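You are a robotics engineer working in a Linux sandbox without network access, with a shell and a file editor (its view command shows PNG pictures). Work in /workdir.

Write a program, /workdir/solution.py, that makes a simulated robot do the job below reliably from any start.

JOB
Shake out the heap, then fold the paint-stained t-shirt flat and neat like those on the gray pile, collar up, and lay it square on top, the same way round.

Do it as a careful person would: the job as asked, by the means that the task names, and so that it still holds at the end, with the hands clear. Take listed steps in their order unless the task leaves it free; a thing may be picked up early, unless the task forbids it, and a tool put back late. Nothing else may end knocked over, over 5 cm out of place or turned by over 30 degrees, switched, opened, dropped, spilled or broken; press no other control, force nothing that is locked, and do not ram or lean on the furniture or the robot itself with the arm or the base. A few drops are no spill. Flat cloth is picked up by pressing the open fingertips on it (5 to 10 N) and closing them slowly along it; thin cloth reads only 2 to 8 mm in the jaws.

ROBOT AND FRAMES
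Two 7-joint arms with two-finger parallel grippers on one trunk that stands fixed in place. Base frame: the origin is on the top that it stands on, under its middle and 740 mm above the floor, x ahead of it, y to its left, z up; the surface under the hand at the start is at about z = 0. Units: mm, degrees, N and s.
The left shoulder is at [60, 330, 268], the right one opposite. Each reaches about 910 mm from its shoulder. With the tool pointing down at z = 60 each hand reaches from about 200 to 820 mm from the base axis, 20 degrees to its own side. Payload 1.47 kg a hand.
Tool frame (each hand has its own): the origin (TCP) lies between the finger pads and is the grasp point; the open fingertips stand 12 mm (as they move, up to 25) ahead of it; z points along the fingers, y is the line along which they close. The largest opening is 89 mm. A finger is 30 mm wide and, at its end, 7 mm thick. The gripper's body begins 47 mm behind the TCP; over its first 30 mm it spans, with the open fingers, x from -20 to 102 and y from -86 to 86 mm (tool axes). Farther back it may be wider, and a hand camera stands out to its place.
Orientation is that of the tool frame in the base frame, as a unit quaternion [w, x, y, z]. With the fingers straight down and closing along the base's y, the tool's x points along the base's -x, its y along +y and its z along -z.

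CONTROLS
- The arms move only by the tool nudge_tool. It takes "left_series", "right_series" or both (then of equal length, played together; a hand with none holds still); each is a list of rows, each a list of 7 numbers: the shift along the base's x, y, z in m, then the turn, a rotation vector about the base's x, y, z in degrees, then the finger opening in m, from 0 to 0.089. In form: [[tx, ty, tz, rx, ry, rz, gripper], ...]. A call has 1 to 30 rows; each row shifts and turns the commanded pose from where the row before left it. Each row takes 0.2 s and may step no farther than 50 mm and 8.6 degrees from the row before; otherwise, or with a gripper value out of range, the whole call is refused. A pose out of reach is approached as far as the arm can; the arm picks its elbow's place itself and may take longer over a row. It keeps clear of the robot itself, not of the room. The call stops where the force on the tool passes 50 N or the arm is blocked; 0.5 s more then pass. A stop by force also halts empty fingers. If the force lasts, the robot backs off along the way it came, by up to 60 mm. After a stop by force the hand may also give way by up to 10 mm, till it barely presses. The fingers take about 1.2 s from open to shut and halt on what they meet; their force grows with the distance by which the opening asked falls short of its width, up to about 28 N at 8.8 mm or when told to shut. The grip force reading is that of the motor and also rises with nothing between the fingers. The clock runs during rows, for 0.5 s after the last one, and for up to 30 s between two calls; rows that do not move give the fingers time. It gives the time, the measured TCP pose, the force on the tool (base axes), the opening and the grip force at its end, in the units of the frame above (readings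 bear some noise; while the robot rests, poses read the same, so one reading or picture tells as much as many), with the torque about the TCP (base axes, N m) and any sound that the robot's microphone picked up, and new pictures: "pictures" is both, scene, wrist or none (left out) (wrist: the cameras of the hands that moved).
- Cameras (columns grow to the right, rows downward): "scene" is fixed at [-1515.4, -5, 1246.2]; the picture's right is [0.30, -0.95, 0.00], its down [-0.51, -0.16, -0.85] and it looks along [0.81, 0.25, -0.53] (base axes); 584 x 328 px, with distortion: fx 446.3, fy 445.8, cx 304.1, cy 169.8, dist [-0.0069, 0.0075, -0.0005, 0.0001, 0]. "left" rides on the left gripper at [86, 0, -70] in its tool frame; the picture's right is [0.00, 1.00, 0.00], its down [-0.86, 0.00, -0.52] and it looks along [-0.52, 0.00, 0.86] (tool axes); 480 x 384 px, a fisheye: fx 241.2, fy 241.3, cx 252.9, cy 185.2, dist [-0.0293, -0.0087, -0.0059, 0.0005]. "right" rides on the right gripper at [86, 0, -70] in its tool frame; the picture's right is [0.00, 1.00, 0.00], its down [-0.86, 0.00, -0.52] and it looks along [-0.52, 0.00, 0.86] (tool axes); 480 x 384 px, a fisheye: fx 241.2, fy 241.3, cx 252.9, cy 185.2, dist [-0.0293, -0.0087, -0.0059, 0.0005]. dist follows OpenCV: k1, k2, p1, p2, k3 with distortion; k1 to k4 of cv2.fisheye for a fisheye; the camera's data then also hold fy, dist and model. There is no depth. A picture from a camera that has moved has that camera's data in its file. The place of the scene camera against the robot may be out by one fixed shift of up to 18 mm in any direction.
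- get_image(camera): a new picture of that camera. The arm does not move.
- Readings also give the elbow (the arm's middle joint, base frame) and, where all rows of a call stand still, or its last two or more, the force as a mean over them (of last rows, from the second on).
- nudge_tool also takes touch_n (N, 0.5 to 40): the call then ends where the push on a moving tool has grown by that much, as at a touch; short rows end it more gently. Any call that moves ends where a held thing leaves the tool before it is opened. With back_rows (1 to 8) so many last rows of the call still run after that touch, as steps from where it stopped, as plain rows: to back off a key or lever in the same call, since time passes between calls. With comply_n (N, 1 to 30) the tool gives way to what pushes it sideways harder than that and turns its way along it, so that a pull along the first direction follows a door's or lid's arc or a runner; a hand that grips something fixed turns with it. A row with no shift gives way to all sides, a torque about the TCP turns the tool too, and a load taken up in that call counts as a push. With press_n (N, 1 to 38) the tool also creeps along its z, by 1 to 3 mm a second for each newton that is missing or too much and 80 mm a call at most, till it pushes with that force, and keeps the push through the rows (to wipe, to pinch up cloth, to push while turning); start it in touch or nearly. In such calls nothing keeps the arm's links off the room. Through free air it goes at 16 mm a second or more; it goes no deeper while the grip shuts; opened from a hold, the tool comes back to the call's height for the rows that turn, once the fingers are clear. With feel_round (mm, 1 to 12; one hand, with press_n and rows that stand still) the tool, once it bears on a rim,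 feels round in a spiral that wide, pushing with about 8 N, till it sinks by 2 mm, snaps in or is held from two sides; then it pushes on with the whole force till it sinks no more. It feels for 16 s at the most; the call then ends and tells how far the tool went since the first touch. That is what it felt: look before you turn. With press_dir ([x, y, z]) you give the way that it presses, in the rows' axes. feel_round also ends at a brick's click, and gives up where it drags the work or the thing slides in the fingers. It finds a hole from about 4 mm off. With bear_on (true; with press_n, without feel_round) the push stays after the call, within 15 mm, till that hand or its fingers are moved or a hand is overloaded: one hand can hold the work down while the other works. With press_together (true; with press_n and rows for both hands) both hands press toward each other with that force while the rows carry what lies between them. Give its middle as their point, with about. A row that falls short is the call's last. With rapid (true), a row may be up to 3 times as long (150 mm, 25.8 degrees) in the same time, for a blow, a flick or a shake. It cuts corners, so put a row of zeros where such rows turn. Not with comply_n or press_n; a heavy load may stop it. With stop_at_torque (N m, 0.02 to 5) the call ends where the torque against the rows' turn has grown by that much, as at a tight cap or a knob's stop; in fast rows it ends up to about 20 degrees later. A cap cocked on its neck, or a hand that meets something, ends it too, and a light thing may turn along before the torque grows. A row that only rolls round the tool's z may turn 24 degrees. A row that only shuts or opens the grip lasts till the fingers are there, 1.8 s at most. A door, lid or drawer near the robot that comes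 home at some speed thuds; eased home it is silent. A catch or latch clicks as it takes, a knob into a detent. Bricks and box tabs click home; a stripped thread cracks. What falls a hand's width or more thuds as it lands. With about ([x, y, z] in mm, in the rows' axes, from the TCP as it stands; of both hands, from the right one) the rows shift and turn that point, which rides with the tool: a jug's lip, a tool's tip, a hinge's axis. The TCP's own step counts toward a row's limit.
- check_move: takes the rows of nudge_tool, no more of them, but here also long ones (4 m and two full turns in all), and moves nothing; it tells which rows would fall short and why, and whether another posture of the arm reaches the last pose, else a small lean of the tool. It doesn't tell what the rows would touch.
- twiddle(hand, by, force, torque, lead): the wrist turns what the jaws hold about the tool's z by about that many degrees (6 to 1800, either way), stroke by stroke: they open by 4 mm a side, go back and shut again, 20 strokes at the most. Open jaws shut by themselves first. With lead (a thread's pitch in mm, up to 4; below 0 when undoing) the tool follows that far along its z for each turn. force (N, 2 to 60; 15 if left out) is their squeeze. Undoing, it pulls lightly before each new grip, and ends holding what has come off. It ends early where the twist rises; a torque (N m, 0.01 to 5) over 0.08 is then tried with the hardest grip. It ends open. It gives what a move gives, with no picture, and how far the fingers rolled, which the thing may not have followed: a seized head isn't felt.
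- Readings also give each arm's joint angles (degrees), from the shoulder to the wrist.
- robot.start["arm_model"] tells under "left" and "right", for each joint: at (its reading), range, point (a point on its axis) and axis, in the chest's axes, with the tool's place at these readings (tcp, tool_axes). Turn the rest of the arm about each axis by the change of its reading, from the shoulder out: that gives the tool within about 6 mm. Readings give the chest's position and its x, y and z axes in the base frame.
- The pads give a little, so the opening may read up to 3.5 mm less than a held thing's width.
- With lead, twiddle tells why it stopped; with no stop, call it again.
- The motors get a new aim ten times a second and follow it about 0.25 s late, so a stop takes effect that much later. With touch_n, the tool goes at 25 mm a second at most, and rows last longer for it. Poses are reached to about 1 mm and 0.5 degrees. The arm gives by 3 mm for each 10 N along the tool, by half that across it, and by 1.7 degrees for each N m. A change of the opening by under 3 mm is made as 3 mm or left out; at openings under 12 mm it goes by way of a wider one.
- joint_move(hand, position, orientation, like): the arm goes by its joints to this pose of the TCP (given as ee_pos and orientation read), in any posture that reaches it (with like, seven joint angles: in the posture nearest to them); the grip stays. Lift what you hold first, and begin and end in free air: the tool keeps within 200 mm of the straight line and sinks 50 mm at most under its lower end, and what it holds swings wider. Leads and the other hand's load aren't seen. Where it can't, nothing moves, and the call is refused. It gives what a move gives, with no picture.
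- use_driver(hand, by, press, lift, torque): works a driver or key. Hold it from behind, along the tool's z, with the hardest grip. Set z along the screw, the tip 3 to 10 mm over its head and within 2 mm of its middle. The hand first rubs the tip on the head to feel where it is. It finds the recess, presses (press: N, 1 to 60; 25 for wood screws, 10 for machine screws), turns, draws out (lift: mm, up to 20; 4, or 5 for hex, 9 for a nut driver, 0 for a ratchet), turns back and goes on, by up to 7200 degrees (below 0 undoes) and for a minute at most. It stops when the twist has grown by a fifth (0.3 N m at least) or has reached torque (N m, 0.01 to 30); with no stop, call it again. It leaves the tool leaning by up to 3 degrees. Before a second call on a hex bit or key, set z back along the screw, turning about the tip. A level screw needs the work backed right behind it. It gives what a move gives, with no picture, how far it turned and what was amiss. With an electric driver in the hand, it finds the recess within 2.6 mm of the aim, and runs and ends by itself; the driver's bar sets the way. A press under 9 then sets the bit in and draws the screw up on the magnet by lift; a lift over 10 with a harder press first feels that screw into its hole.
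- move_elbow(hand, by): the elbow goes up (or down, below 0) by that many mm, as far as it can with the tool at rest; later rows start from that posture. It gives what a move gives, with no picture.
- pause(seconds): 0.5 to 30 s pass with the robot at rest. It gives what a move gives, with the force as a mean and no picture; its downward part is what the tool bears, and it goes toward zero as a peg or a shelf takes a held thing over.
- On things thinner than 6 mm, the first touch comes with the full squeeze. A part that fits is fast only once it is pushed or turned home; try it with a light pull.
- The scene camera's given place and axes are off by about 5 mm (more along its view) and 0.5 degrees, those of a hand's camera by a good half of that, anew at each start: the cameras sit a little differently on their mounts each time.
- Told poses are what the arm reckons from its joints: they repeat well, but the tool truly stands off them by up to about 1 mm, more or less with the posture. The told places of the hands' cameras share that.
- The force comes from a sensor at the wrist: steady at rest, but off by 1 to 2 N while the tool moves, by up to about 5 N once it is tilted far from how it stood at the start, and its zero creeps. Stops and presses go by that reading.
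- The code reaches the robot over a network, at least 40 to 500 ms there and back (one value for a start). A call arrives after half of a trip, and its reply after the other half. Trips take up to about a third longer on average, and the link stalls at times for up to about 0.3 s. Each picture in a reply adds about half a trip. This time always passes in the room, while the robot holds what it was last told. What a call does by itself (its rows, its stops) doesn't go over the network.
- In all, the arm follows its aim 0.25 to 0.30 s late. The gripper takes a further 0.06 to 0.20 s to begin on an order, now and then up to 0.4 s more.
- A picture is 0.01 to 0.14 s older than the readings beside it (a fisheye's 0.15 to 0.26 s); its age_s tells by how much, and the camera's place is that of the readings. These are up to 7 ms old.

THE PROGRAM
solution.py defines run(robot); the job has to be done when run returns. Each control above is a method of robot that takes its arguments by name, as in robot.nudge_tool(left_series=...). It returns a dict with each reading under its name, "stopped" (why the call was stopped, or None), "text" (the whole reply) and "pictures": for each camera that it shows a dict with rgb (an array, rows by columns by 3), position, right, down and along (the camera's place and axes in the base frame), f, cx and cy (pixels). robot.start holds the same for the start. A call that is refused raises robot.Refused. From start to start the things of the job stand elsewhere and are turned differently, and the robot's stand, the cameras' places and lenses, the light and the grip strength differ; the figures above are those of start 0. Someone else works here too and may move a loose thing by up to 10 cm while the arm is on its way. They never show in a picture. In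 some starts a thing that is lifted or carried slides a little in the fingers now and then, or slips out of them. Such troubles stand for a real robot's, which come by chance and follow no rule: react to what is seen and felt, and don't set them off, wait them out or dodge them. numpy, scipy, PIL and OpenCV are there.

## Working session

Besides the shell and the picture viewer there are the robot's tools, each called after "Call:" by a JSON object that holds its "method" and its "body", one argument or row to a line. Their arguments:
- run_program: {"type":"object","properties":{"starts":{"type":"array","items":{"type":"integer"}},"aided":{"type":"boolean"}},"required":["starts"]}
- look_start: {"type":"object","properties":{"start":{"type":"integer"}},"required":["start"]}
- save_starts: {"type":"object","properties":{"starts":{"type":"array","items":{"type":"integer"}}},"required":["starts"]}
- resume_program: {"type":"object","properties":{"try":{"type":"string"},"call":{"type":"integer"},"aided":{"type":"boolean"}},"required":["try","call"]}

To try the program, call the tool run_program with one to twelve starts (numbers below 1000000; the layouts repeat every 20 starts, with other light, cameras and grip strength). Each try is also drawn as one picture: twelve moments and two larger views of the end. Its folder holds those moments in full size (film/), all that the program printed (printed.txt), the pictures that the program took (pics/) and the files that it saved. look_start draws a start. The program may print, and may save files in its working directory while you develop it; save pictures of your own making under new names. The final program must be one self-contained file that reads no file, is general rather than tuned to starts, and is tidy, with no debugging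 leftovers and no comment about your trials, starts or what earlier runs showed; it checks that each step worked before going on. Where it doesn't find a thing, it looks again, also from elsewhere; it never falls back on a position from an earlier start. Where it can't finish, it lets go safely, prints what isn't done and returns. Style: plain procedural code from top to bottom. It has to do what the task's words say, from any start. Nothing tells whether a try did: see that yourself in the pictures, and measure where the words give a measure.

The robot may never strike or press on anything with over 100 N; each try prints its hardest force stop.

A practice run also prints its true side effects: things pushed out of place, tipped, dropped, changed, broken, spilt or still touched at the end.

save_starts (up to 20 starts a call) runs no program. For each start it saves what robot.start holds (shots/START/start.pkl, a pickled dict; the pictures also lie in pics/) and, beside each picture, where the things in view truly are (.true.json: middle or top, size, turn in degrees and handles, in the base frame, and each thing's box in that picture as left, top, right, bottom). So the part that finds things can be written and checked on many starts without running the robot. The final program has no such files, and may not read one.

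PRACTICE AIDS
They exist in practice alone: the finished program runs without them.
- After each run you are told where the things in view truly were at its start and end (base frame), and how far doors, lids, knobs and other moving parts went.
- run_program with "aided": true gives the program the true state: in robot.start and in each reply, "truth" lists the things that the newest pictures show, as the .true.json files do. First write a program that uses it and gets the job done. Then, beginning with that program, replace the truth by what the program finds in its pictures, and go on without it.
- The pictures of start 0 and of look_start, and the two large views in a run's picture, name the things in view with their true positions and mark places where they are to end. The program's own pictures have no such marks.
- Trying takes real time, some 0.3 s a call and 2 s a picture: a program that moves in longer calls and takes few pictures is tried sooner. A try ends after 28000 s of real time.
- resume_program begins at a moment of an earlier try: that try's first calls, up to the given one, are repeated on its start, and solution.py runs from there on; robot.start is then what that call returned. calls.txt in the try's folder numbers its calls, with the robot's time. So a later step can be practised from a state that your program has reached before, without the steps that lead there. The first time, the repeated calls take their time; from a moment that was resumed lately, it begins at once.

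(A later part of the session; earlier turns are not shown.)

```bash
cd /workdir && wc -l lib.py arm.py see.py fit.py job.py dbg.py && cat job.py
```

```text
  110 lib.py
  202 arm.py
  170 see.py
   57 fit.py
  528 job.py
   82 dbg.py
 1149 total
# ---------------------------------------------------------------- shaking out

STAND = {'left': (430, 130, 480), 'right': (430, -270, 480)}


def stand_at(place, heading=0.0):
    """Waypoints to a place from which the hand's camera overlooks the table."""
    return [at(place, heading, 12 * unit(heading), 89), at()]


def first_look():
    """Find the pile, and the paint spots on the table, which are not to be taken for cloth."""
    for place in ((400, 330, 490), (400, 470, 560), (330, 250, 560)):
        move({'left': stand_at(place), 'right': stand_at((400, -100, 490))})
        pic = shot('left')
        pile = find_pile(pic)
        if pile is not None:
            S['pile'] = pile
            break
    if 'pile' not in S:
        raise Trouble('the pile was not found')
    print('pile', np.round(S['pile']))  #D
    spots, large = np.zeros(GX.shape, bool), np.zeros(GX.shape, bool)
    for pic in (pic, shot('right')):
        gray = not_wood(*top_view(pic)) & ~pile_shadow(pic, 4)
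        spots |= gray
        for piece in pieces(gray, 4000):
            large |= piece
    S['spots'] = morph(spots & ~morph(large, cv2.MORPH_DILATE, 10), cv2.MORPH_DILATE, 6)


def within_reach(hand):
    """Where on the table that hand can pinch, however it is turned."""
    near_pile = morph(polygon(box_corners(S['pile'])), cv2.MORPH_DILATE, 45)
    roomy = (np.hypot(GX - 60, np.abs(GY) - 330) > 200) & (GX > 190) & (GX < 636) & (GY > -365)
    x, y, z = S['pose'][OTHER[hand]][:3]
    apart = (np.hypot(GX - x, GY - y) > 220) | (z > 450)
    return (np.hypot(GX - 60, GY - SHOULDER[hand][1]) < 825) & roomy & apart & TABLE & ~near_pile


def tip_of(hand, cloth, direction, inset):
    """The point nearest to the cloth's farthest tip that the hand can pinch, and a heading for that."""
    points, good = points_of(morph(cloth, cv2.MORPH_OPEN, 6)), points_of(morph(cloth, cv2.MORPH_ERODE, 8) & within_reach(hand))
    if not len(good):
        raise Trouble('no cloth within reach of the %s hand' % hand)
    end = points[np.argmax(points @ unit(direction))]
    along = bearing(end - points[np.linalg.norm(points - end, axis=1) < 60].mean(0))
    point = good[np.argmin(np.linalg.norm(good - end + inset * unit(along), axis=1))]
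    off = wrap(along - handy(hand, point), 180)
    upright = np.linalg.norm(lean_for(hand, (*point, 0))) < 15
    return point, handy(hand, point) + upright * np.sign(off) * max(0, abs(off) - 35)


def pinch_tip(hand, direction, zone=TABLE, z=8.0):
    """Pinch the tip of the shirt that lies farthest in that direction; the hand starts where it overlooks it."""
    stand = S['pose'][hand].copy()
    for inset, opening, level, thickest in ((22, 60, 0, 22), (32, 44, -1, 22), (14, 44, -2, 44)):
        view = look([hand], z)
        point, heading = tip_of(hand, view['cloth'] & zone, direction, inset)
        dbg_draw(view, 'tip', [point])  #D
        pinch({hand: pinch_path(hand, point, heading, opening, level, above=160)})
        if holds(hand) and width(hand) < thickest:
            return
        move({hand: [at(grip=60, rows=2), at(z=160)] + stand_at(stand[:3], stand[3])})
    raise Trouble('the %s hand gets no hold' % hand)


def hang_and_shake(hand):
    move_holding({hand: [at(z=130), at((430, 130, 520), -35 * SIDE[hand]), at((425, 150, 820))]})
    shake([hand], (0, 0, -100), 2)


def draw_out():
    """The right hand shakes the shirt and draws it toward the wall; how far from that hand its lowest tip then lies."""
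    hang_and_shake('right')
    move_holding({'right': [at((440, -220, 390)), at((430, -410, 310), 40, (0, -10))]}, 65)
    move({'left': stand_at((410, 110, 490), -20)})
    view = look(['left'], 8)
    dbg_draw(view, 'drawn')  #D
    print('   drawn', GY[view['cloth']].max(initial=WALL) - S['pose']['right'][1])  #D
    return GY[view['cloth']].max(initial=WALL) - S['pose']['right'][1]


def find_shirt():
    """The map of the shirt on the table. If it shows from nowhere, the shirt has been left on the pile."""
    for left, right in (((400, 250, 490), (400, -140, 490)), ((340, 120, 560), (450, -280, 520))):
        move({'left': stand_at(left), 'right': stand_at(right)})
        cloth = look(z=20)['cloth']
        if cloth.sum() * CELL ** 2 > 12000:
            return cloth
    if 'thin' in S:
        take_off_pile()
    raise Trouble('the shirt was not found')


def take_two_tips():
    """Hang the shirt from any point, then from its lowest tip till it hangs at full length, and take the lower end too."""
    aside, watch = stand_at((380, 460, 490)), stand_at((430, -160, 480))
    cloth = find_shirt()
    if 3 * (cloth & within_reach('left')).sum() > (cloth & within_reach('right')).sum():
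        move({'left': stand_at((400, 100, 490)), 'right': [at((500, -350, 620), 0, (40, 0))]})
        pinch_tip('left', 0, z=20)
        hang_and_shake('left')
        move_holding({'left': [at((435, 110, 640)), at((445, -170, 280), -52), at((440, -330, 220)), at(z=90)]})
        move({'left': [at(grip=60, rows=2), at(z=200), at((420, 50, 380))] + aside, 'right': [at()] * 3 + watch})
    else:
        move({'left': aside})
        pinch_tip('right', 0, z=20)
        draw_out()
    for least in (440, 420, 380, 300):
        if holds('right'):
            move({'left': aside, 'right': [at((440, -350, 100)), at(grip=60, rows=2), at(z=200)] + watch})
        pinch_tip('right', 90)
        if draw_out() > least:
            return pinch_tip('left', 90)
    raise Trouble('the shirt does not hang out')


def gap_between():
    return np.linalg.norm(S['pose']['left'][:3] - S['pose']['right'][:3])


def draw_taut(stride):
    """Move the left hand away from the right one till the cloth between them pulls; returns how far it went."""
    (x, y, z), slack, pull, gone = S['pose']['left'][:3], S['reply']['right_wrist_force'][1], 0.0, 0.0
    while pull < 1.5 and gap_between() < 720:
        gone += stride if pull < 0.6 else stride / 2
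        move_holding({'left': [at((x, y + gone, z))]})
        pull = S['reply']['right_wrist_force'][1] - slack
        dbg_log('gap %.0f pull %.1f' % (gap_between(), pull))  #D
    if pull > 2.5:
        gone -= min(stride / 2, 6 * (pull - 1.5))
        move_holding({'left': [at((x, y + gone, z))]})
    return gone


def spread_and_shake():
    """Lift the shirt with both hands, draw it taut between them and shake it."""
    gap = max(gap_between() - 10, 300)

    def pair(x, z):
        return at((x, gap - 370, z), 80), at((x, -370, z), 35)
    rise = tuple(at(z=max(S['pose'][hand][2], 120)) for hand in HANDS) if gap < 330 else (at(), at())
    move_holding(both(rise, pair(540, 480), pair(600, 680), (at(), at())))
    draw_taut(44)
    shake(HANDS, (0, 0, -100), 2)
    dbg_scene()  #D


def lay_across():
    """Draw the hanging shirt over the table toward the robot, still holding it."""
    y = S['pose']['left'][1]
    pairs = [(at((x, y, z), lean=(lean, 0)), at((x + more, -370, z), lean=(lean, 0))) for x, z, more, lean in ((690, 450, 0, 0), (300, 240, 30, 10))]
    move_holding(both(*pairs, (at(), at())), 65)


def draw_in(view):
    """Raise the hands till the shirt's far end is well on the table."""
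    for _ in range(3):
        far = GX[view['cloth']].max(initial=0)
        if far < 640:
            break
        rise = 100 if far > 655 else 50
        move_holding({hand: [at(z=S['pose'][hand][2] + rise), at()] for hand in HANDS}, 50)
        view = look()
    return view


def take_far_corner(hand, direction):
    """One hand lets go and takes a corner at the shirt's far end, while the other keeps its hold."""
    stand = stand_at((450, -20, 480), -15) if hand == 'left' else stand_at((450, -110, 480), 10)
    move({hand: [at(z=150), at(grip=60, rows=2), at(z=260)] + stand, OTHER[hand]: [at(z=150)]})
    pinch_tip(hand, direction, GX > 380, 3.0)


def lies_open(view):
    """Whether the half of the shirt that is away from the hands lies spread out, the collar toward the pile."""
    zone = across(layout()) > 90
    if (view['cloth'] & zone).sum() * CELL ** 2 < 45000:
        return False
    (fit, amiss), (_, reverse) = (fit_shirt(view, zone, turn + np.arange(80, 111, 3)) for turn in (0, 180))
    print('   held fit', np.round(fit), amiss, reverse)  #D
    dbg_draw(view, 'held', lines=[on_shirt(fit, OUTLINE)])  #D
    return amiss < min(4000, reverse) and np.linalg.norm(fit[:2] - layout()[:2]) < 180


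def shake_out():
    """Go from corner to corner till the left hand has a sleeve, and the right one the hem on that side.

    Hem corners are under 430 mm apart, the corners of one side under 545; between the sleeves the ribs run straight ahead.
    """
    take_two_tips()
    misses = 0
    for rounds_left in range(4, -1, -1):
        spread_and_shake()
        gap = gap_between()
        narrow = gap < 545
        if narrow:
            lay_sideways(corner_hold())
        else:
            lay_across()
        view = look()
        if narrow and gap > 430 and lies_open(view):
            return fold_over(corner_hold(), 70)
        dbg_draw(view, 'laid')  #D
        misses += narrow
        if misses > 2 or not rounds_left:
            break
        axis = ribs(view, GX > 400, 35)
        draw_in(view)
        if gap > 430 and axis is not None and abs(wrap(axis - 10 * narrow, 180)) < 14:
            print('   turn right', round(gap))  #D
            take_far_corner('right', -50)
        else:
            print('   turn left', round(gap))  #D
            take_far_corner('left', 50 * narrow)
    raise Trouble('the shirt does not open out')


# ---------------------------------------------------------------- folding
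# A hold on one side of the shirt is: how much further out the left hand has it than the right one,
# how far from the hem the left and the right hand have it, and their headings from the shirt's axis.

FOLD = 118.0
TAB = 28.0


def layout(spare=0.0):
    """Where the shirt is folded: between the wall and the pile, the collar toward the pile; spare is more room at the wall."""
    far, near = box_corners(S['pile'])[1:3]
    y = np.clip(np.interp(355, [near[0], far[0]], [near[1], far[1]]) - 720, -470, -430)
    return np.array([np.interp(y, [-470, -440], [378, 412]), y + spare, np.interp(y, [-470, -440], [97, 101])])


def across(fit):
    """For each cell of the map, how far it lies beyond the shirt's middle line."""
    return in_pattern(fit, np.dstack([GX, GY]))[..., 0]


def corner_hold():
    return [100.0, 15 + np.sqrt(max(gap_between(), 150) ** 2 - 100 ** 2), 15.0, -32, -32]


def side_pair(fit, hold, u, z, slope=90, lean=0.0):
    """Waypoints for a hold: the right hand at u across and z high, the left one further along the cloth's slope."""
    du, dz = hold[0] * unit(slope)
    upper, lower = on_shirt(fit, [(u + du, hold[1]), (u, hold[2])])
    lean = lean * unit(fit[2] - 90)
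    return at((*upper, z + dz), fit[2] + hold[3], lean), at((*lower, z), fit[2] + hold[4], lean + off_the_wall(fit, lower))


def off_the_wall(fit, place):
    return -np.interp(place[1], [-460, -380], [22, 0]) * unit(fit[2])


def lay_sideways(hold):
    """Draw the shirt, which hangs from one side, over the table's far edge toward the robot, still holding it."""
    fit = layout(65 if hold[0] else 0)
    outside = np.array([725, fit[1] + 12, 90])
    if hold[0]:
        pairs = [side_pair(outside, hold, 0, 540), side_pair(outside, hold, 0, 380), side_pair(fit, hold, 130, 290, 105), side_pair(fit, hold, -70, 225, 112, 12)]
    else:
        pairs = [side_pair(outside, hold, 0, 570), side_pair(outside, hold, 0, 300), side_pair(fit, hold, 130, 200), side_pair(fit, hold, -40, 80), side_pair(fit, hold, 12 - FOLD, 12)]
    move_holding(both(*pairs, (at(), at())), 55)
    dbg_log('laid')  #D


def let_go(level, away):
    move({hand: release_path(hand, level, away) + stand_at(STAND[hand]) for hand in HANDS})


def fold_over(hold, flap):
    """Lay the held corners, with a flap that wide at the hem, back onto the shirt, and let them go."""
    fit, pairs = layout(65), []
    for angle in (90, 120, 150, 180):
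        share = angle / 180
        u, z = -136 - flap * unit(angle)[0] - 16 * share, 0.85 * flap * unit(angle)[1] + 8 + 10 * share
        pairs.append(side_pair(fit, hold, u, z, 180 - angle, -30 * share ** 2))
    move_holding(both(*pairs), 40)
    dbg_log('folded')  #D
    let_go(11, unit(fit[2] - 90))


def look_flat():
    """The shirt as it lies with its near side folded: the view, the fit of the rest, and the area amiss there."""
    view = look()
    axis = ribs(view, GX > 350)
    fit, amiss = fit_shirt(view, across(layout()) > -40, np.arange(-8, 9, 4) + (layout()[2] if axis is None else axis))
    print('   flat fit', np.round(fit), amiss, 'stains', stains(view), 'layout', layout())  #D
    dbg_draw(view, 'flat', lines=[on_shirt(fit, OUTLINE)])  #D
    if amiss > 15000 or abs(fit[2] - layout()[2]) > 25:
        raise Trouble('the shirt does not lie flat')
    return view, fit, amiss


def edge_along(view, fit, start, end):
    """How far along a line of the pattern, which starts on the cloth, the cloth reaches; NaN where its edge is hidden."""
    length = np.linalg.norm(np.subtract(end, start))
    columns, rows = np.round(cell_of(on_shirt(fit, np.linspace(start, end, int(length) + 1)))).astype(int).T
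    rows, columns = np.clip(rows, 0, GX.shape[0] - 1), np.clip(columns, 0, GX.shape[1] - 1)
    reach = np.flatnonzero(view['cloth'][rows, columns]).max(initial=0)
    return float(reach) if view['known'][rows, columns][reach:reach + 24].any() and TABLE[rows, columns][reach:reach + 8].all() else np.nan


def hem_and_top(view, fit, u):
    """Where the cloth begins and ends at u across; the pattern stands in for a hidden edge."""
    seen = np.array([200 - edge_along(view, fit, (u, 200), (u, -80)), 400 + edge_along(view, fit, (u, 400), (u, 730))])
    return np.where(np.isnan(seen), [0, np.interp(abs(u), *np.array(HALF[6:3:-1]).T)], seen)


def pinch_side(fit, places, opening=2 * TAB, outward=0):
    """Pinch the shirt at two places of its pattern, closing across it; the hold, or None."""
    places[1, 1] += max(0, -440 - on_shirt(fit, places[1])[1])
    paths = {}
    for hand, point, turn in zip(HANDS, on_shirt(fit, places), (-180, 0)):
        if point[0] + (1 + outward) * opening / 2 > 672:
            raise Trouble('the shirt lies too far out')
        paths[hand] = pinch_path(hand, point, fit[2] + turn, opening, -1.5, outward * unit(fit[2] - 90), off_the_wall(fit, point) / 2)
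    pinch(paths)
    if all(map(holds, HANDS)):
        return [places[0, 0] - places[1, 0], places[0, 1], places[1, 1], -180, 0]
    let_go(3, np.zeros(2))
    return None


def far_corners(view, fit):
    """The places just inside the far sleeve's tip and the hem's far corner, as far as they lie on the table."""
    places = np.array([(324, 506), (194, hem_and_top(view, fit, 205)[0] + 22)], float)
    places[:, 0] -= np.maximum(0, on_shirt(fit, places)[:, 0] - 618) / unit(fit[2] - 90)[0]
    return places


def hang_by_side(fit, hold, u):
    """Lift the shirt by its far side, held at u across, draw it taut and shake it."""
    high = np.array([600, layout()[1] + 25, 90])
    slack = [hold[0], hold[1] - 15, *hold[2:]]
    move_holding(both(side_pair(fit, hold, u - 20, 100, 70), side_pair(high, slack, -60, 400), side_pair(high, slack, 0, 620), (at(), at())))
    hold[1] += draw_taut(14) - 15
    shake(HANDS, (0, 0, -90), 1)
    dbg_scene()  #D


def turn_over(fit, hold, u):
    """Lift the shirt by its far side and lay it down on its other face."""
    hang_by_side(fit, hold, u)
    lay_sideways(hold)
    if hold[0]:
        fold_over(hold, 55)
    else:
        let_go(11, -0.6 * unit(layout()[2] - 90))


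def lay_strip(hold):
    """The shirt hangs from a fold line. Draw its lower side onto the table, then lay the body back over it, the held flap underneath."""
    fit = np.array([458, max(layout()[1], -462), 94])
    outside = np.array([725, fit[1] + 12, 90])
    move_holding(both(side_pair(outside, hold, 0, 570), side_pair(outside, hold, 0, 300), side_pair(fit, hold, 60, 228), side_pair(fit, hold, -236, 186)), 55)
    dbg_log('inward')  #D
    move_holding(both(*(side_pair(fit, hold, u, z) for u, z in ((-176, 208), (-125, 196), (66, 36), (100, 14)))), 40)
    dbg_log('outward')  #D
    S['thin'] = (width('left') + width('right')) / 2
    let_go(13, 0.6 * unit(fit[2] - 90))
    return fit


def look_strip(fit):
    """The place of the folded strip, its width, and whether it is straight and face up."""
    view, heights = look(z=8), np.linspace(40, 600, 15)
    near, far = (np.array([side * edge_along(view, fit, (0, v), (260 * side, v)) for v in heights]) for side in (-1, 1))
    seen = ~np.isnan(near + far)
    dbg_draw(view, 'strip', lines=[on_shirt(fit, OUTLINE)])  #D
    if seen.sum() < 8:
        raise Trouble('the folded shirt is not in view')
    slope, middle = theilslopes((near + far)[seen] / 2, heights[seen], method='joint')[:2]
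    fit = np.r_[on_shirt(fit, (middle, 0)), fit[2] - np.degrees(np.arctan(slope))]
    hems, tops = np.array([hem_and_top(view, fit, u) for u in (-40, -20, 0, 20, 40)]).T
    fit[:2] = on_shirt(fit, (0, np.clip(np.median(tops) - 669, -20, 20)))
    widths = (far - near)[seen]
    breadth = np.median(widths)
    print('   strip', np.round(fit), np.round(near).tolist(), np.round(far).tolist(), breadth, hems.tolist(), tops.tolist(), stains(view))  #D
    even = np.sort(np.abs(widths - breadth))[-3] < 14 and widths.max() < breadth + 25
    return fit, breadth, even and abs(breadth - 256) < 17 and abs(np.median(tops) - 672) < 25 and np.median(hems) > -40 and stains(view) > 350


def fold_sides():
    """Turn the shirt over by a side's fold line till it lies flat on its back; then fold both sides under."""
    for turn in range(8):
        view, fit, amiss = look_flat()
        hem, top = hem_and_top(view, fit, FOLD)
        print('   hem top', hem, top)  #D
        on_line = top > 620
        places = np.array([(FOLD, top - 28), (FOLD, hem + 22)]) if on_line else far_corners(view, fit)
        hold = pinch_side(fit, places) if on_line else pinch_side(fit, places, 50, 1)
        if hold and on_line and stains(view) > 350 and amiss < 2000 + 1000 * turn and hold[2] < 40:
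            hang_by_side(fit, hold, FOLD)
            fit, breadth, straight = look_strip(lay_strip(hold))
            if straight:
                return fit, breadth
            places = np.array([(breadth / 2 - 24, 622), (breadth / 2 - 24, 28)])
            hold = pinch_side(fit, places)
        if hold:
            turn_over(fit, hold, places[1, 0])
    raise Trouble('the sides do not fold straight')


# ---------------------------------------------------------------- stacking

WAIST = 318.0


def over_pile():
    return stand_at((S['pile'][0] - 50, S['pile'][1], 490))


def pinch_waist(fit, half):
    """Pinch the strip at its waist, half that far to either side, so that each hand has the flap beneath as well."""
    hands = HANDS
    for attempt in range(3):
        paths = {hand: pinch_path(hand, on_shirt(fit, (SIDE[hand] * half, WAIST)), fit[2] - 90, 66 + 6 * attempt, -3.5 - attempt, above=150) for hand in hands}
        pinch({hand: path[2:] if attempt else path for hand, path in paths.items()})
        dbg_log('waist')  #D
        hands = [hand for hand in HANDS if width(hand) < S['thin'] + 1.8]
        if not hands:
            return


def lay_on_pile(fit, half):
    """Lift the strip by its waist, which folds it in half, and draw it onto the pile, the collar trailing on top."""
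    pile, end, short = S['pile'], S['pile'][3] / 2 - 44, 0.0

    def pair(middle, axis, z):
        return tuple(at((*middle + SIDE[hand] * half * unit(axis + 90), z), axis + 90) for hand in HANDS)

    def on_pile(along, z):
        return pair(pile[:2] + along * unit(pile[2]) + (3 + 0.3 * short) * unit(pile[2] - 90), pile[2], z + PILE_TOP)
    while np.linalg.norm(on_pile(end - short, 24)[1][0][:3] - SHOULDER['right']) > REACH:
        short += 2
    print('   short', short)  #D
    middle = on_shirt(fit, (0, WAIST))
    move_holding(both(pair(middle, fit[2] - 180, 370), pair(middle + [0, 90], -45, 425)), 45)
    move_holding(both(pair(np.array([380.0, 200]), pile[2] - 10, 425), on_pile(end - 327, 370), (at(rows=4), at())), 45)
    dbg_log('hanging')  #D
    dbg_scene()  #D
    move_holding(both(on_pile(end - 322, 280), on_pile(end - 212, 170), on_pile(end - max(85, short + 25), 62), on_pile(end - short, 24)), 33)
    dbg_log('down')  #D
    away = 0.5 * unit(pile[2])
    if short:
        move({'right': release_path('right', PILE_TOP + 20, away)})
        move({'left': [at(S['pose']['left'][:2] + short * (unit(pile[2]) + 0.5 * unit(pile[2] + 90)))]}, 15)
    move({hand: release_path(hand, PILE_TOP + 20, away) for hand in HANDS if S['pose'][hand][6] == 0})
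    move({'left': [at((*pile[:2] + [0, 60], 300))] + over_pile(), 'right': [at((480, 170, 300))] + stand_at((430, -130, 480))})


def lies_square(before, after):
    """Whether the pile now has smooth cloth on top, in line with it, and nothing reaches far over its edges."""
    pile, (image, seen) = S['pile'], top_view(after, PILE_TOP + 10)
    new = not_wood(image, seen) & ~morph(not_wood(*top_view(before, PILE_TOP + 10)), cv2.MORPH_DILATE, 4)
    offsets = np.abs(in_pattern(pile[:3], points_of(morph(new, cv2.MORPH_OPEN, 4))))
    over = offsets[offsets.max(1) < 400].max(0, initial=0) - pile[:2:-1] / 2
    axis = ribs(dict(image=image, cloth=polygon(box_corners(pile))), seen)
    print('   over', over, 'axis', axis, pile[2])  #D
    dbg_draw(dict(image=image, known=seen, cloth=new), 'end', lines=[box_corners(pile)])  #D
    return (over < [19, 27]).all() and axis is not None and abs(wrap(axis - pile[2], 180)) < 9


def stack(fit, breadth):
    """Look for the pile anew and lay the strip on it, folded in half; whether it then lies square."""
    move({'left': over_pile()})
    before = shot('left')
    pile = find_pile(before)
    if pile is not None:
        S['pile'] = pile
    move({'left': stand_at(STAND['left'])})
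    half = 84.0
    half = dbg_half()  #D
    pinch_waist(fit, half)
    lay_on_pile(fit, half)
    dbg_log('done')  #D
    dbg_scene()  #D
    return lies_square(before, shot('left'))


def take_off_pile():
    for attempt in range(3):
        pinch({'left': pinch_path('left', S['pile'][:2] - 40 * attempt * unit(S['pile'][2]), S['pile'][2], level=PILE_TOP + 6 - 2 * attempt, above=150)})
        dbg_log('off pile')  #D
        if holds('left'):
            return


def put_down():
    """Whatever is held is set down on the middle of the table, and both hands stand back."""
    for _ in range(3):
        try:
            move({hand: [at(z=max(S['pose'][hand][2], 200))] for hand in HANDS}, 40)
            held = [hand for hand in HANDS if holds(hand)]
            if held:
                places = {hand: (380, -100 + SIDE[hand] * (110 if len(held) == 2 else 0)) for hand in held}
                paths = {hand: [at(z=500), at((*places[hand], 500), 0), at(z=100)] for hand in held}
                move({hand: paths.get(hand, [at((430, 300 * SIDE[hand], 480), 0)]) for hand in HANDS}, 60)
            move({hand: [at(grip=60, rows=2), at(z=300)] + stand_at(STAND[hand]) for hand in HANDS})
            return
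        except (Trouble, S['robot'].Refused):
            continue


PATIENCE = 900.0


def run(robot):
    begin(robot)
    for attempts_left in range(9, -1, -1):
        try:
            first_look()
            shake_out()
            if stack(*fold_sides()):
                return
            print('The shirt does not lie square on the pile.')
            if not attempts_left or S['reply']['t'] > PATIENCE:
                break
            take_off_pile()
        except (Trouble, robot.Refused) as trouble:
            print('A step failed:', trouble)
            dbg_scene()  #D
        put_down()
        if S['reply']['t'] > PATIENCE:
            break
    print('Not done: the shirt is not folded neatly on the pile.')
```

```bash
cd /workdir && cat lib.py arm.py dbg.py
```

```text
"""Shake out the t-shirt, fold it and lay it on the pile.

A pose is [x, y, z of the fingertips, heading of the hand camera's side, lean toward x, lean toward y, grip].
A fit is the place of the flat shirt: [x, y of the hem's middle, bearing from hem to collar].
"""
import cv2
import numpy as np
from scipy.ndimage import minimum_filter1d
from scipy.optimize import least_squares
from scipy.spatial.transform import Rotation as Rot
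from scipy.stats import theilslopes

HANDS = ('left', 'right')
OTHER = {'left': 'right', 'right': 'left'}
SIDE = {'left': 1.0, 'right': -1.0}
SHOULDER = {hand: np.array([60.0, 330 * SIDE[hand], 268]) for hand in HANDS}
REACH = 914.0
WALL = -500.0
MAST = np.array([[48.0, 0, 0], [-190, 0, 830]])
LEANS = np.array(sorted(((x, y) for x in np.arange(-100, 101, 2.5) for y in np.arange(-100, 101, 2.5)), key=np.linalg.norm))
S = {}


class Trouble(Exception):
    """A step did not work."""


# ---------------------------------------------------------------- poses

def unit(degrees):
    return np.array([np.cos(np.radians(degrees)), np.sin(np.radians(degrees))])


def bearing(vector):
    return float(np.degrees(np.arctan2(vector[1], vector[0])))


def wrap(degrees, period=360.0):
    return (degrees + period / 2) % period - period / 2


def handy(hand, place):
    """The heading at which the wrist is in the middle of its range."""
    return bearing(np.asarray(place[:2]) - SHOULDER[hand][:2])


def tip(opening):
    """How far the fingertips stand ahead of the TCP."""
    return np.interp(opening, [0, 30, 50, 70, 89], [25, 24.5, 22, 18, 12])


def turn_of(pose):
    heading, x, y = np.asarray(pose, float).T[3:6]
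    return Rot.from_rotvec(np.array([y, -x, 0 * x]).T, degrees=True) * Rot.from_rotvec(180 * np.array([*unit(heading / 2), 0 * x]).T, degrees=True)


def tcp_of(pose):
    return pose[..., :3] - turn_of(pose).apply([0, 0, 1]) * tip(pose[..., 6:])


def lean_for(hand, place, wanted=(0, 0)):
    """The lean nearest to the wanted one at which the arm is neither stretched nor cramped."""
    leans = LEANS + wanted
    size = np.radians(np.linalg.norm(leans, axis=1, keepdims=True))
    axes = np.hstack([np.radians(leans) * np.sinc(size / np.pi), -np.cos(size)])
    wrist = np.asarray(place) - SHOULDER[hand] - 272 * axes
    aside = wrist - axes * (wrist * axes).sum(1, keepdims=True)
    wrist -= 76 * aside / (np.linalg.norm(aside, axis=1, keepdims=True) + 1e-9)
    span, out = np.linalg.norm(wrist, axis=1), wrist[:, :2] @ unit(handy(hand, place))
    amiss = np.maximum.reduce([span - np.interp(place[2], [60, 200], [615, 575]), 235 - span, 120 - out - (hand == 'left') * np.clip(place[2] - 400, 0, 200)])
    return leans[np.argmax(amiss <= max(0, amiss.min() + 4))]


def measured(hand):
    w, x, y, z = S['reply'][hand + '_orientation']
    return np.array(S['reply'][hand + '_ee_pos'], float), Rot.from_quat([x, y, z, w])


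def joints(hand):
    return np.array(S['reply'][hand + '_joint angles'], float)


def width(hand):
    return S['reply'][hand + '_gripper_width']


def holds(hand):
    return S['pose'][hand][6] == 0 and width(hand) > 0.8


def take_readings(hand):
    """Let the measured pose be the commanded one."""
    place, turn = S['aim'][hand] = measured(hand)
    pose, z = S['pose'][hand], turn.apply([0, 0, 1])
    lean = np.degrees(np.arccos(np.clip(-z[2], -1, 1))) * unit(bearing(z))
    heading = bearing((Rot.from_rotvec([-lean[1], lean[0], 0], degrees=True) * turn).apply([1, 0, 0]))
    pose[:6] = [*place + tip(pose[6]) * z, pose[3] + wrap(heading - pose[3]), *lean]


def begin(robot):
    S.update(robot=robot, reply=robot.start, pose={}, aim={}, chest=np.array(robot.start['chest position'], float))
    S['arms'] = {h: {k: np.array(v, float) for k, v in robot.start['arm_model'][h].items()} for h in HANDS}
    for hand in HANDS:
        S['arms'][hand]['axis'] /= np.linalg.norm(S['arms'][hand]['axis'], axis=1, keepdims=True)
        heading = handy(hand, measured(hand)[0]) + SIDE[hand] * joints(hand)[6]
        S['pose'][hand] = np.array([0, 0, 0, heading, 0, 0, 0 if width(hand) < 20 else width(hand)], float)
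        take_readings(hand)
    dbg_begin(robot)  #D


# ---------------------------------------------------------------- keeping the elbows off the wall and the mast

def cross(a, b):
    return a[..., [1, 2, 0]] * b[..., [2, 0, 1]] - a[..., [2, 0, 1]] * b[..., [1, 2, 0]]


def chain(hand, q):
    """Tool place and axes, and each joint's point and axis, at the joint angles q (one posture or several)."""
    model = S['arms'][hand]
    angles, spin = np.radians(q - model['at'])[..., None, None], cross(np.eye(3), model['axis'][:, None])
    owns = np.eye(3) + np.sin(angles) * spin + (1 - np.cos(angles)) * (spin @ spin)
    turn, place, points, axes = np.eye(3), model['point'][0] + S['chest'] + 0 * q[..., :3], [], []
    for k, link in enumerate(np.diff([*model['point'], model['tcp']], axis=0)):
        turn = turn @ owns[..., k, :, :]
        points.append(place)
        axes.append(turn @ model['axis'][k])
        place = place + turn @ link
    return place, turn @ model['tool_axes'].T, np.stack(points, -2), np.stack(axes, -2)


def follow(hand, postures, goal, aim, swing=0.0):
    """One step of least joint motion toward a tool pose, as the arm takes it; swing moves the elbow aside meanwhile."""
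    place, turn, points, axes = chain(hand, postures)
    error = np.hstack([goal - place, 150 * cross(turn.transpose(0, 2, 1), aim.T).sum(1)])
    error *= np.minimum(1, 60 / (np.linalg.norm(error, axis=1, keepdims=True) + 1e-9))
    effects = np.concatenate([cross(axes, place[:, None] - points), 300 * axes], 2)
    change = np.degrees(effects @ np.linalg.solve(effects.transpose(0, 2, 1) @ effects + 200 * np.eye(6), error[..., None]))[..., 0]
    if np.any(swing):
        idle = np.linalg.svd(effects)[0][..., -1]
        drift = (idle[:, :3, None] * cross(axes[:, :3], points[:, 3:4] - points[:, :3])).sum(1)
        change += idle * (swing * np.sign((drift * cross(points[:, 4] - points[:, 0], points[:, 3] - points[:, 0])).sum(1)))[:, None]
    return np.clip(postures + change, *S['arms'][hand]['range'].T), points, axes


def clearance(hand, postures, points, axes):
    """How far elbow, forearm and wrist stay from the wall, the mast and the other arm's side, and the rolling joints from their stops."""
    elbow, wrist = points[:, 3], points[:, 4]
    bulge = elbow + 115 * SIDE[hand] * axes[:, 3]
    beads = np.array([bulge, bulge + 0.4 * (wrist - bulge), elbow, (elbow + wrist) / 2, wrist])
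    along = (MAST[1] - MAST[0]) / np.linalg.norm(MAST[1] - MAST[0])
    room = np.minimum(beads[..., 1] - WALL, np.linalg.norm(cross(beads - MAST[0], along), axis=2) - 30) - np.array([[20], [30], [55], [55], [80]])
    own_side = SIDE[hand] * elbow[:, 1] - np.clip(0.5 * SIDE[hand] * wrist[:, 1] - 60, -100, 100)
    return np.minimum.reduce([room.min(0), own_side, 2 * (S['arms'][hand]['range'][::2, 1] - np.abs(postures[:, ::2])).min(1)])


def keep_clear(hand, poses, least):
    """Swing the elbow aside if these poses would bring the arm near something; False if no posture leaves the least room."""
    poses = np.array(poses)
    way = np.r_[0, np.cumsum(np.maximum(np.linalg.norm(np.diff(poses[:, :3], axis=0), axis=1), 4 * np.linalg.norm(np.diff(poses[:, 3:6], axis=0), axis=1)) + 1e-3)]
    fine = np.array([np.interp(np.linspace(0, way[-1], int(way[-1] / 22) + 2), way, column) for column in poses.T]).T
    goals, aims = tcp_of(fine), turn_of(fine).as_matrix()
    swings, own = np.arange(-30, 31), 30
    postures = np.tile(joints(hand), (len(swings), 1))
    for share in [0.3] * 12 + [0]:
        postures, points, axes = follow(hand, postures, goals[0], aims[0], share * swings)
    ahead, gaps, heights, now = postures, np.inf, points[:, 3, 2], clearance(hand, postures, points, axes)
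    for goal, aim in zip([*goals[1:], goals[-1]], [*aims[1:], aims[-1]]):
        last, (ahead, points, axes) = ahead, follow(hand, ahead, goal, aim)
        gaps = np.minimum(gaps, clearance(hand, last, points, axes))
    gaps = minimum_filter1d(gaps, 3)
    if gaps[own] > 10:
        return True
    scores, steady = np.full(len(swings), -np.inf), {}
    for k, swing in enumerate(swings):
        passed = np.linspace(own, k, abs(swing) + 1).astype(int)
        rises = np.diff(heights[passed])
        steady[k] = (rises > 1.2).all() or (rises < -1.2).all()
        if (steady[k] or poses[0, 2] > 110) and now[passed].min() > min(now[own], 8) - 3:
            scores[k] = min(gaps[k], 28) - 0.15 * abs(postures[k, 0]) - 0.2 * abs(swing) - 3 * (swing != 0)
    best = scores.argmax()
    if gaps[best] < 10: print('   TIGHT', hand, np.round(gaps[[own, best]]), np.round(poses[0]), np.round(poses[-1]))  #D
    if gaps[best] < least or best == own:
        return gaps[best] >= least
    if steady[best]:
        S['reply'] = S['robot'].move_elbow(hand=hand, by=float(heights[best] - heights[own]))
    else:
        place, turn = S['aim'][hand]
        S['reply'] = S['robot'].joint_move(hand=hand, position=place.tolist(), orientation=np.roll(turn.as_quat(), 1).tolist(), like=postures[best].tolist())
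    dbg_keep(S['reply'])  #D
    print('   swivel', hand, swings[best], np.round(gaps[[own, best]]), 'elbow' if steady[best] else 'joint', 'j1', round(postures[best, 0]), 'err', np.abs(joints(hand) - postures[best]).max().round())  #D
    return True


# ---------------------------------------------------------------- moving

def at(place=None, heading=None, lean=None, grip=None, z=None, rows=1):
    """A waypoint. What is left out stays, but at a new place the hand stands upright if it can."""
    x, y, height = (None,) * 3 if place is None else (*place, None)[:3]
    if lean is None:
        lean = (None, None) if place is None else (0, 0)
    return np.array([x, y, height if z is None else z, heading, *lean, grip], float), rows


def poses_along(paths, step):
    """The pose after each row for hands that go through their waypoints side by side."""
    poses = {hand: [S['pose'][hand]] for hand in paths}
    for k in range(max(map(len, paths.values()))):
        goals, rows = {}, 1
        for hand, path in paths.items():
            (given, least), here = path[k] if k < len(path) else at(), poses[hand][-1]
            goal = goals[hand] = np.where(np.isnan(given), here, given)
            if not np.isnan(given[:6]).all():
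                goal[:3] -= (goal[:3] - SHOULDER[hand]) * max(0, 1 - REACH / np.linalg.norm(goal[:3] - SHOULDER[hand]))
                goal[3] = np.clip(goal[3], handy(hand, goal) - 160, handy(hand, goal) + 160)
                goal[4:6] = lean_for(hand, goal[:3], goal[4:6])
            rows = max(rows, least, int(np.ceil(max(np.linalg.norm(goal[:3] - here[:3]) / step, np.linalg.norm(goal[3:6] - here[3:6]) / 14))))
        for hand in paths:
            poses[hand] += list(np.linspace(poses[hand][-1], goals[hand], rows + 1)[1:])
    return poses


def row_to(hand, pose):
    place, turn = S['aim'][hand]
    shift, spin = tcp_of(pose) - place, (turn_of(pose) * turn.inv()).as_rotvec(degrees=True)
    shift *= min(1, 149.5 / (np.linalg.norm(shift) + 1e-9))
    spin *= min(1, 25.6 / (np.linalg.norm(spin) + 1e-9))
    if np.linalg.norm(shift) < 0.02 and np.linalg.norm(spin) < 0.01:
        shift, spin = np.zeros(3), np.zeros(3)
    S['pose'][hand], S['aim'][hand] = pose.copy(), (place + shift, Rot.from_rotvec(spin, degrees=True) * turn)
    return [*map(float, shift / 1000), *map(float, spin), float(np.clip(pose[6], 0, 89)) / 1000]


def play(poses):
    """Send the rows to these poses, in parts if they are many or need more than one posture."""
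    rows = len(next(iter(poses.values()))) - 1
    if rows > 30 or not all(keep_clear(hand, poses[hand], 8 if rows > 4 else -10) for hand in poses):
        if rows <= 4:
            raise Trouble('an arm has no room')
        play({hand: part[:rows // 2 + 1] for hand, part in poses.items()})
        play({hand: part[rows // 2:] for hand, part in poses.items()})
        return
    series = {hand + '_series': [row_to(hand, pose) for pose in part[1:]] for hand, part in poses.items()}
    try:
        reply = S['reply'] = S['robot'].nudge_tool(rapid=True, **series)
        astray = reply['stopped'] or 'out of reach' in reply['text']
    except S['robot'].Refused:
        print('   REFUSED', traceback.format_exc()[-200:])  #D
        reply = S['reply'] = S['robot'].pause(seconds=0.5)
        astray = True
    dbg_keep(reply)  #D
    if astray:
        dbg_off()  #D
        for hand, part in poses.items():
            S['pose'][hand][6] = 0 if width(hand) < 15 and 0 in (part[0][6], part[-1][6]) else width(hand)
            take_readings(hand)
        if reply['stopped'] or any(np.linalg.norm((S['pose'][hand] - part[-1])[[0, 1, 2, 6]]) > 12 for hand, part in poses.items()):
            raise Trouble(reply['stopped'] or 'a hand fell short')


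def move(paths, step=80.0):
    """Take the hands through their waypoints, at most step mm in a row."""
    play(poses_along(paths, step))


def move_holding(paths, step=80.0):
    move(paths, step)
    if not all(holds(hand) for hand in paths):
        raise Trouble('the shirt slipped out')


def both(*pairs):
    """Paths for both hands from (left, right) pairs of waypoints."""
    return {hand: [pair[k] for pair in pairs] for k, hand in enumerate(HANDS)}


def shake(hands, stroke, times):
    paths = {}
    for hand in hands:
        place, lean = S['pose'][hand][:3], S['pose'][hand][4:6]
        paths[hand] = [at(place + stroke, lean=lean), at(), at(place, lean=lean), at()] * times + [at()]
    move_holding(paths, 145)


def fingers_at(point, level, heading, lean, opening):
    """A waypoint at which the fingers' lowest edge is at that level."""
    axes = turn_of([0, 0, 0, heading, *lean]).as_matrix()
    return at((*point, level + 13 * abs(axes[2, 0]) + (opening / 2 + 3) * abs(axes[2, 1])), heading, lean, opening)


def pinch_path(hand, point, heading, opening=60.0, level=0.0, outward=(0, 0), lean=(0, 0), above=120.0):
    """Press the open fingertips on the cloth and close them along it. With outward, the inner finger stays at the point."""
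    lean = lean_for(hand, (*point, level + 5), lean)

    def fingers(gap, height=0.0):
        return fingers_at(point + np.multiply(outward, gap / 2), level + height, heading, lean, gap)
    return [fingers(opening, h) for h in (above, 30, 8, 0, 0)] + [fingers(gap) for gap in (*np.linspace(opening, 16, 6)[1:], 0)]


def pinch(paths):
    """Follow these pinch paths; the fingers shut in a call of its own, which gives them time."""
    move({hand: path[:-1] for hand, path in paths.items()})
    move({hand: [path[-1], at()] for hand, path in paths.items()})
    dbg_log('   shut')  #D


def release_path(hand, level, away):
    """Let go of an edge that has been set down, and leave upward and along away, so that it falls that way."""
    place, heading, lean = S['pose'][hand][:2], S['pose'][hand][3], S['pose'][hand][4:6]
    steps = (6, 0, 12), (12, 0, 24), (18, 0, 36), (18, 0, 36), (40, 14, 36), (60, 110, 36)
    return [fingers_at(place + shift * np.asarray(away), level + rise, heading, lean, gap) for shift, rise, gap in steps]




import time, json, traceback
WALL_CAP = 8400
_print = print


def print(*a, **k):
    with open('out.txt', 'a') as f:
        _print(*a, file=f)


def dbg_begin(robot):
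    S.update(t0=time.time(), calls=-1)
    dbg_keep(robot.start)


def dbg_log(tag=''):
    r = S['reply']
    print('%s #%d t=%.1f wall=%.0f' % (tag, S['calls'], r['t'], time.time() - S['t0']), *[
        '| %s %s w=%.1f ff=%.0f F=%s' % (h[0], np.round(S['pose'][h][:3]).astype(int).tolist(), width(h), r[h + '_finger_force'], np.round(r[h + '_wrist_force'], 1).tolist()) for h in HANDS])


class Enough(Exception):
    pass


def dbg_keep(reply):
    if time.time() - S['t0'] > WALL_CAP:
        raise Enough()
    S['calls'] += 1
    with open('log.jsonl', 'a') as f:
        f.write(json.dumps(dict({k: v for k, v in reply.items() if k != 'pictures'}, call=S['calls'], shots=list(reply.get('pictures') or []), pose={h: S['pose'][h].tolist() for h in HANDS}), default=str) + '\n')
    for t in reply.get('truth', []):
        if 'paint' in t['name'] and reply.get('pictures'):
            new = np.array(t['own_corners'] + [t['neck']], float)
            if 'shown' not in S or np.abs(new - S['shown']).max() > 4:
                a, b, c = new[:3, :2]
                print('   truth #%d' % S['calls'], np.round(new).astype(int).tolist(), 'open', t['lies_open'], 'top', t['top_z'], 'up' if (b - a)[0] * (c - b)[1] > (b - a)[1] * (c - b)[0] else 'down')
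            S['truth'], S['shown'] = t, new


def dbg_off():
    dbg_log('   OFF')
    print([l for l in S['reply']['text'].split('\n') if 'reach' in l or 'stop' in l])


def dbg_half():
    S['stacks'] = S.get('stacks', 0) + 1
    half = (78.0, 85.0, 92.0)[(int(abs(S['robot'].start['left_ee_pos'][0]) * 10) + S['stacks']) % 3]
    print('   half', half)
    return half


def dbg_scene():
    dbg_keep(S['robot'].get_image(camera='scene'))


def dbg_draw(view, name, marks=(), lines=()):
    im = np.clip(view['image'] * 1.25, 0, 255).astype(np.uint8)
    cv2.drawContours(im, cv2.findContours(view['cloth'].astype(np.uint8), cv2.RETR_EXTERNAL, cv2.CHAIN_APPROX_NONE)[0], -1, (0, 255, 0), 1)
    for p in marks:
        cv2.circle(im, tuple(int(v) for v in cell_of(p[:2])), 4, (255, 0, 0), -1)
    for l in lines:
        cv2.polylines(im, [np.round(cell_of(l)).astype(np.int32)], True, (255, 255, 0), 1)
    if 'truth' in S:
        for p, t in zip(S['truth']['own_corners'] + [S['truth']['neck']], 'HHSSN'):
            cv2.putText(im, t, tuple(int(v) for v in cell_of(p[:2]) + [-4, 4]), 0, 0.4, (0, 0, 255) if p[2] < 60 else (0, 255, 255), 1)
    cv2.imwrite('d%03d_%s.png' % (S['calls'], name), im[:, :, ::-1])


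job_run = run


def run(robot):
    try:
        job_run(robot)
    except Enough:
        print('TIME CAP')
    except Exception:
        print(traceback.format_exc())
    _print(open('out.txt').read()[-300:])
```

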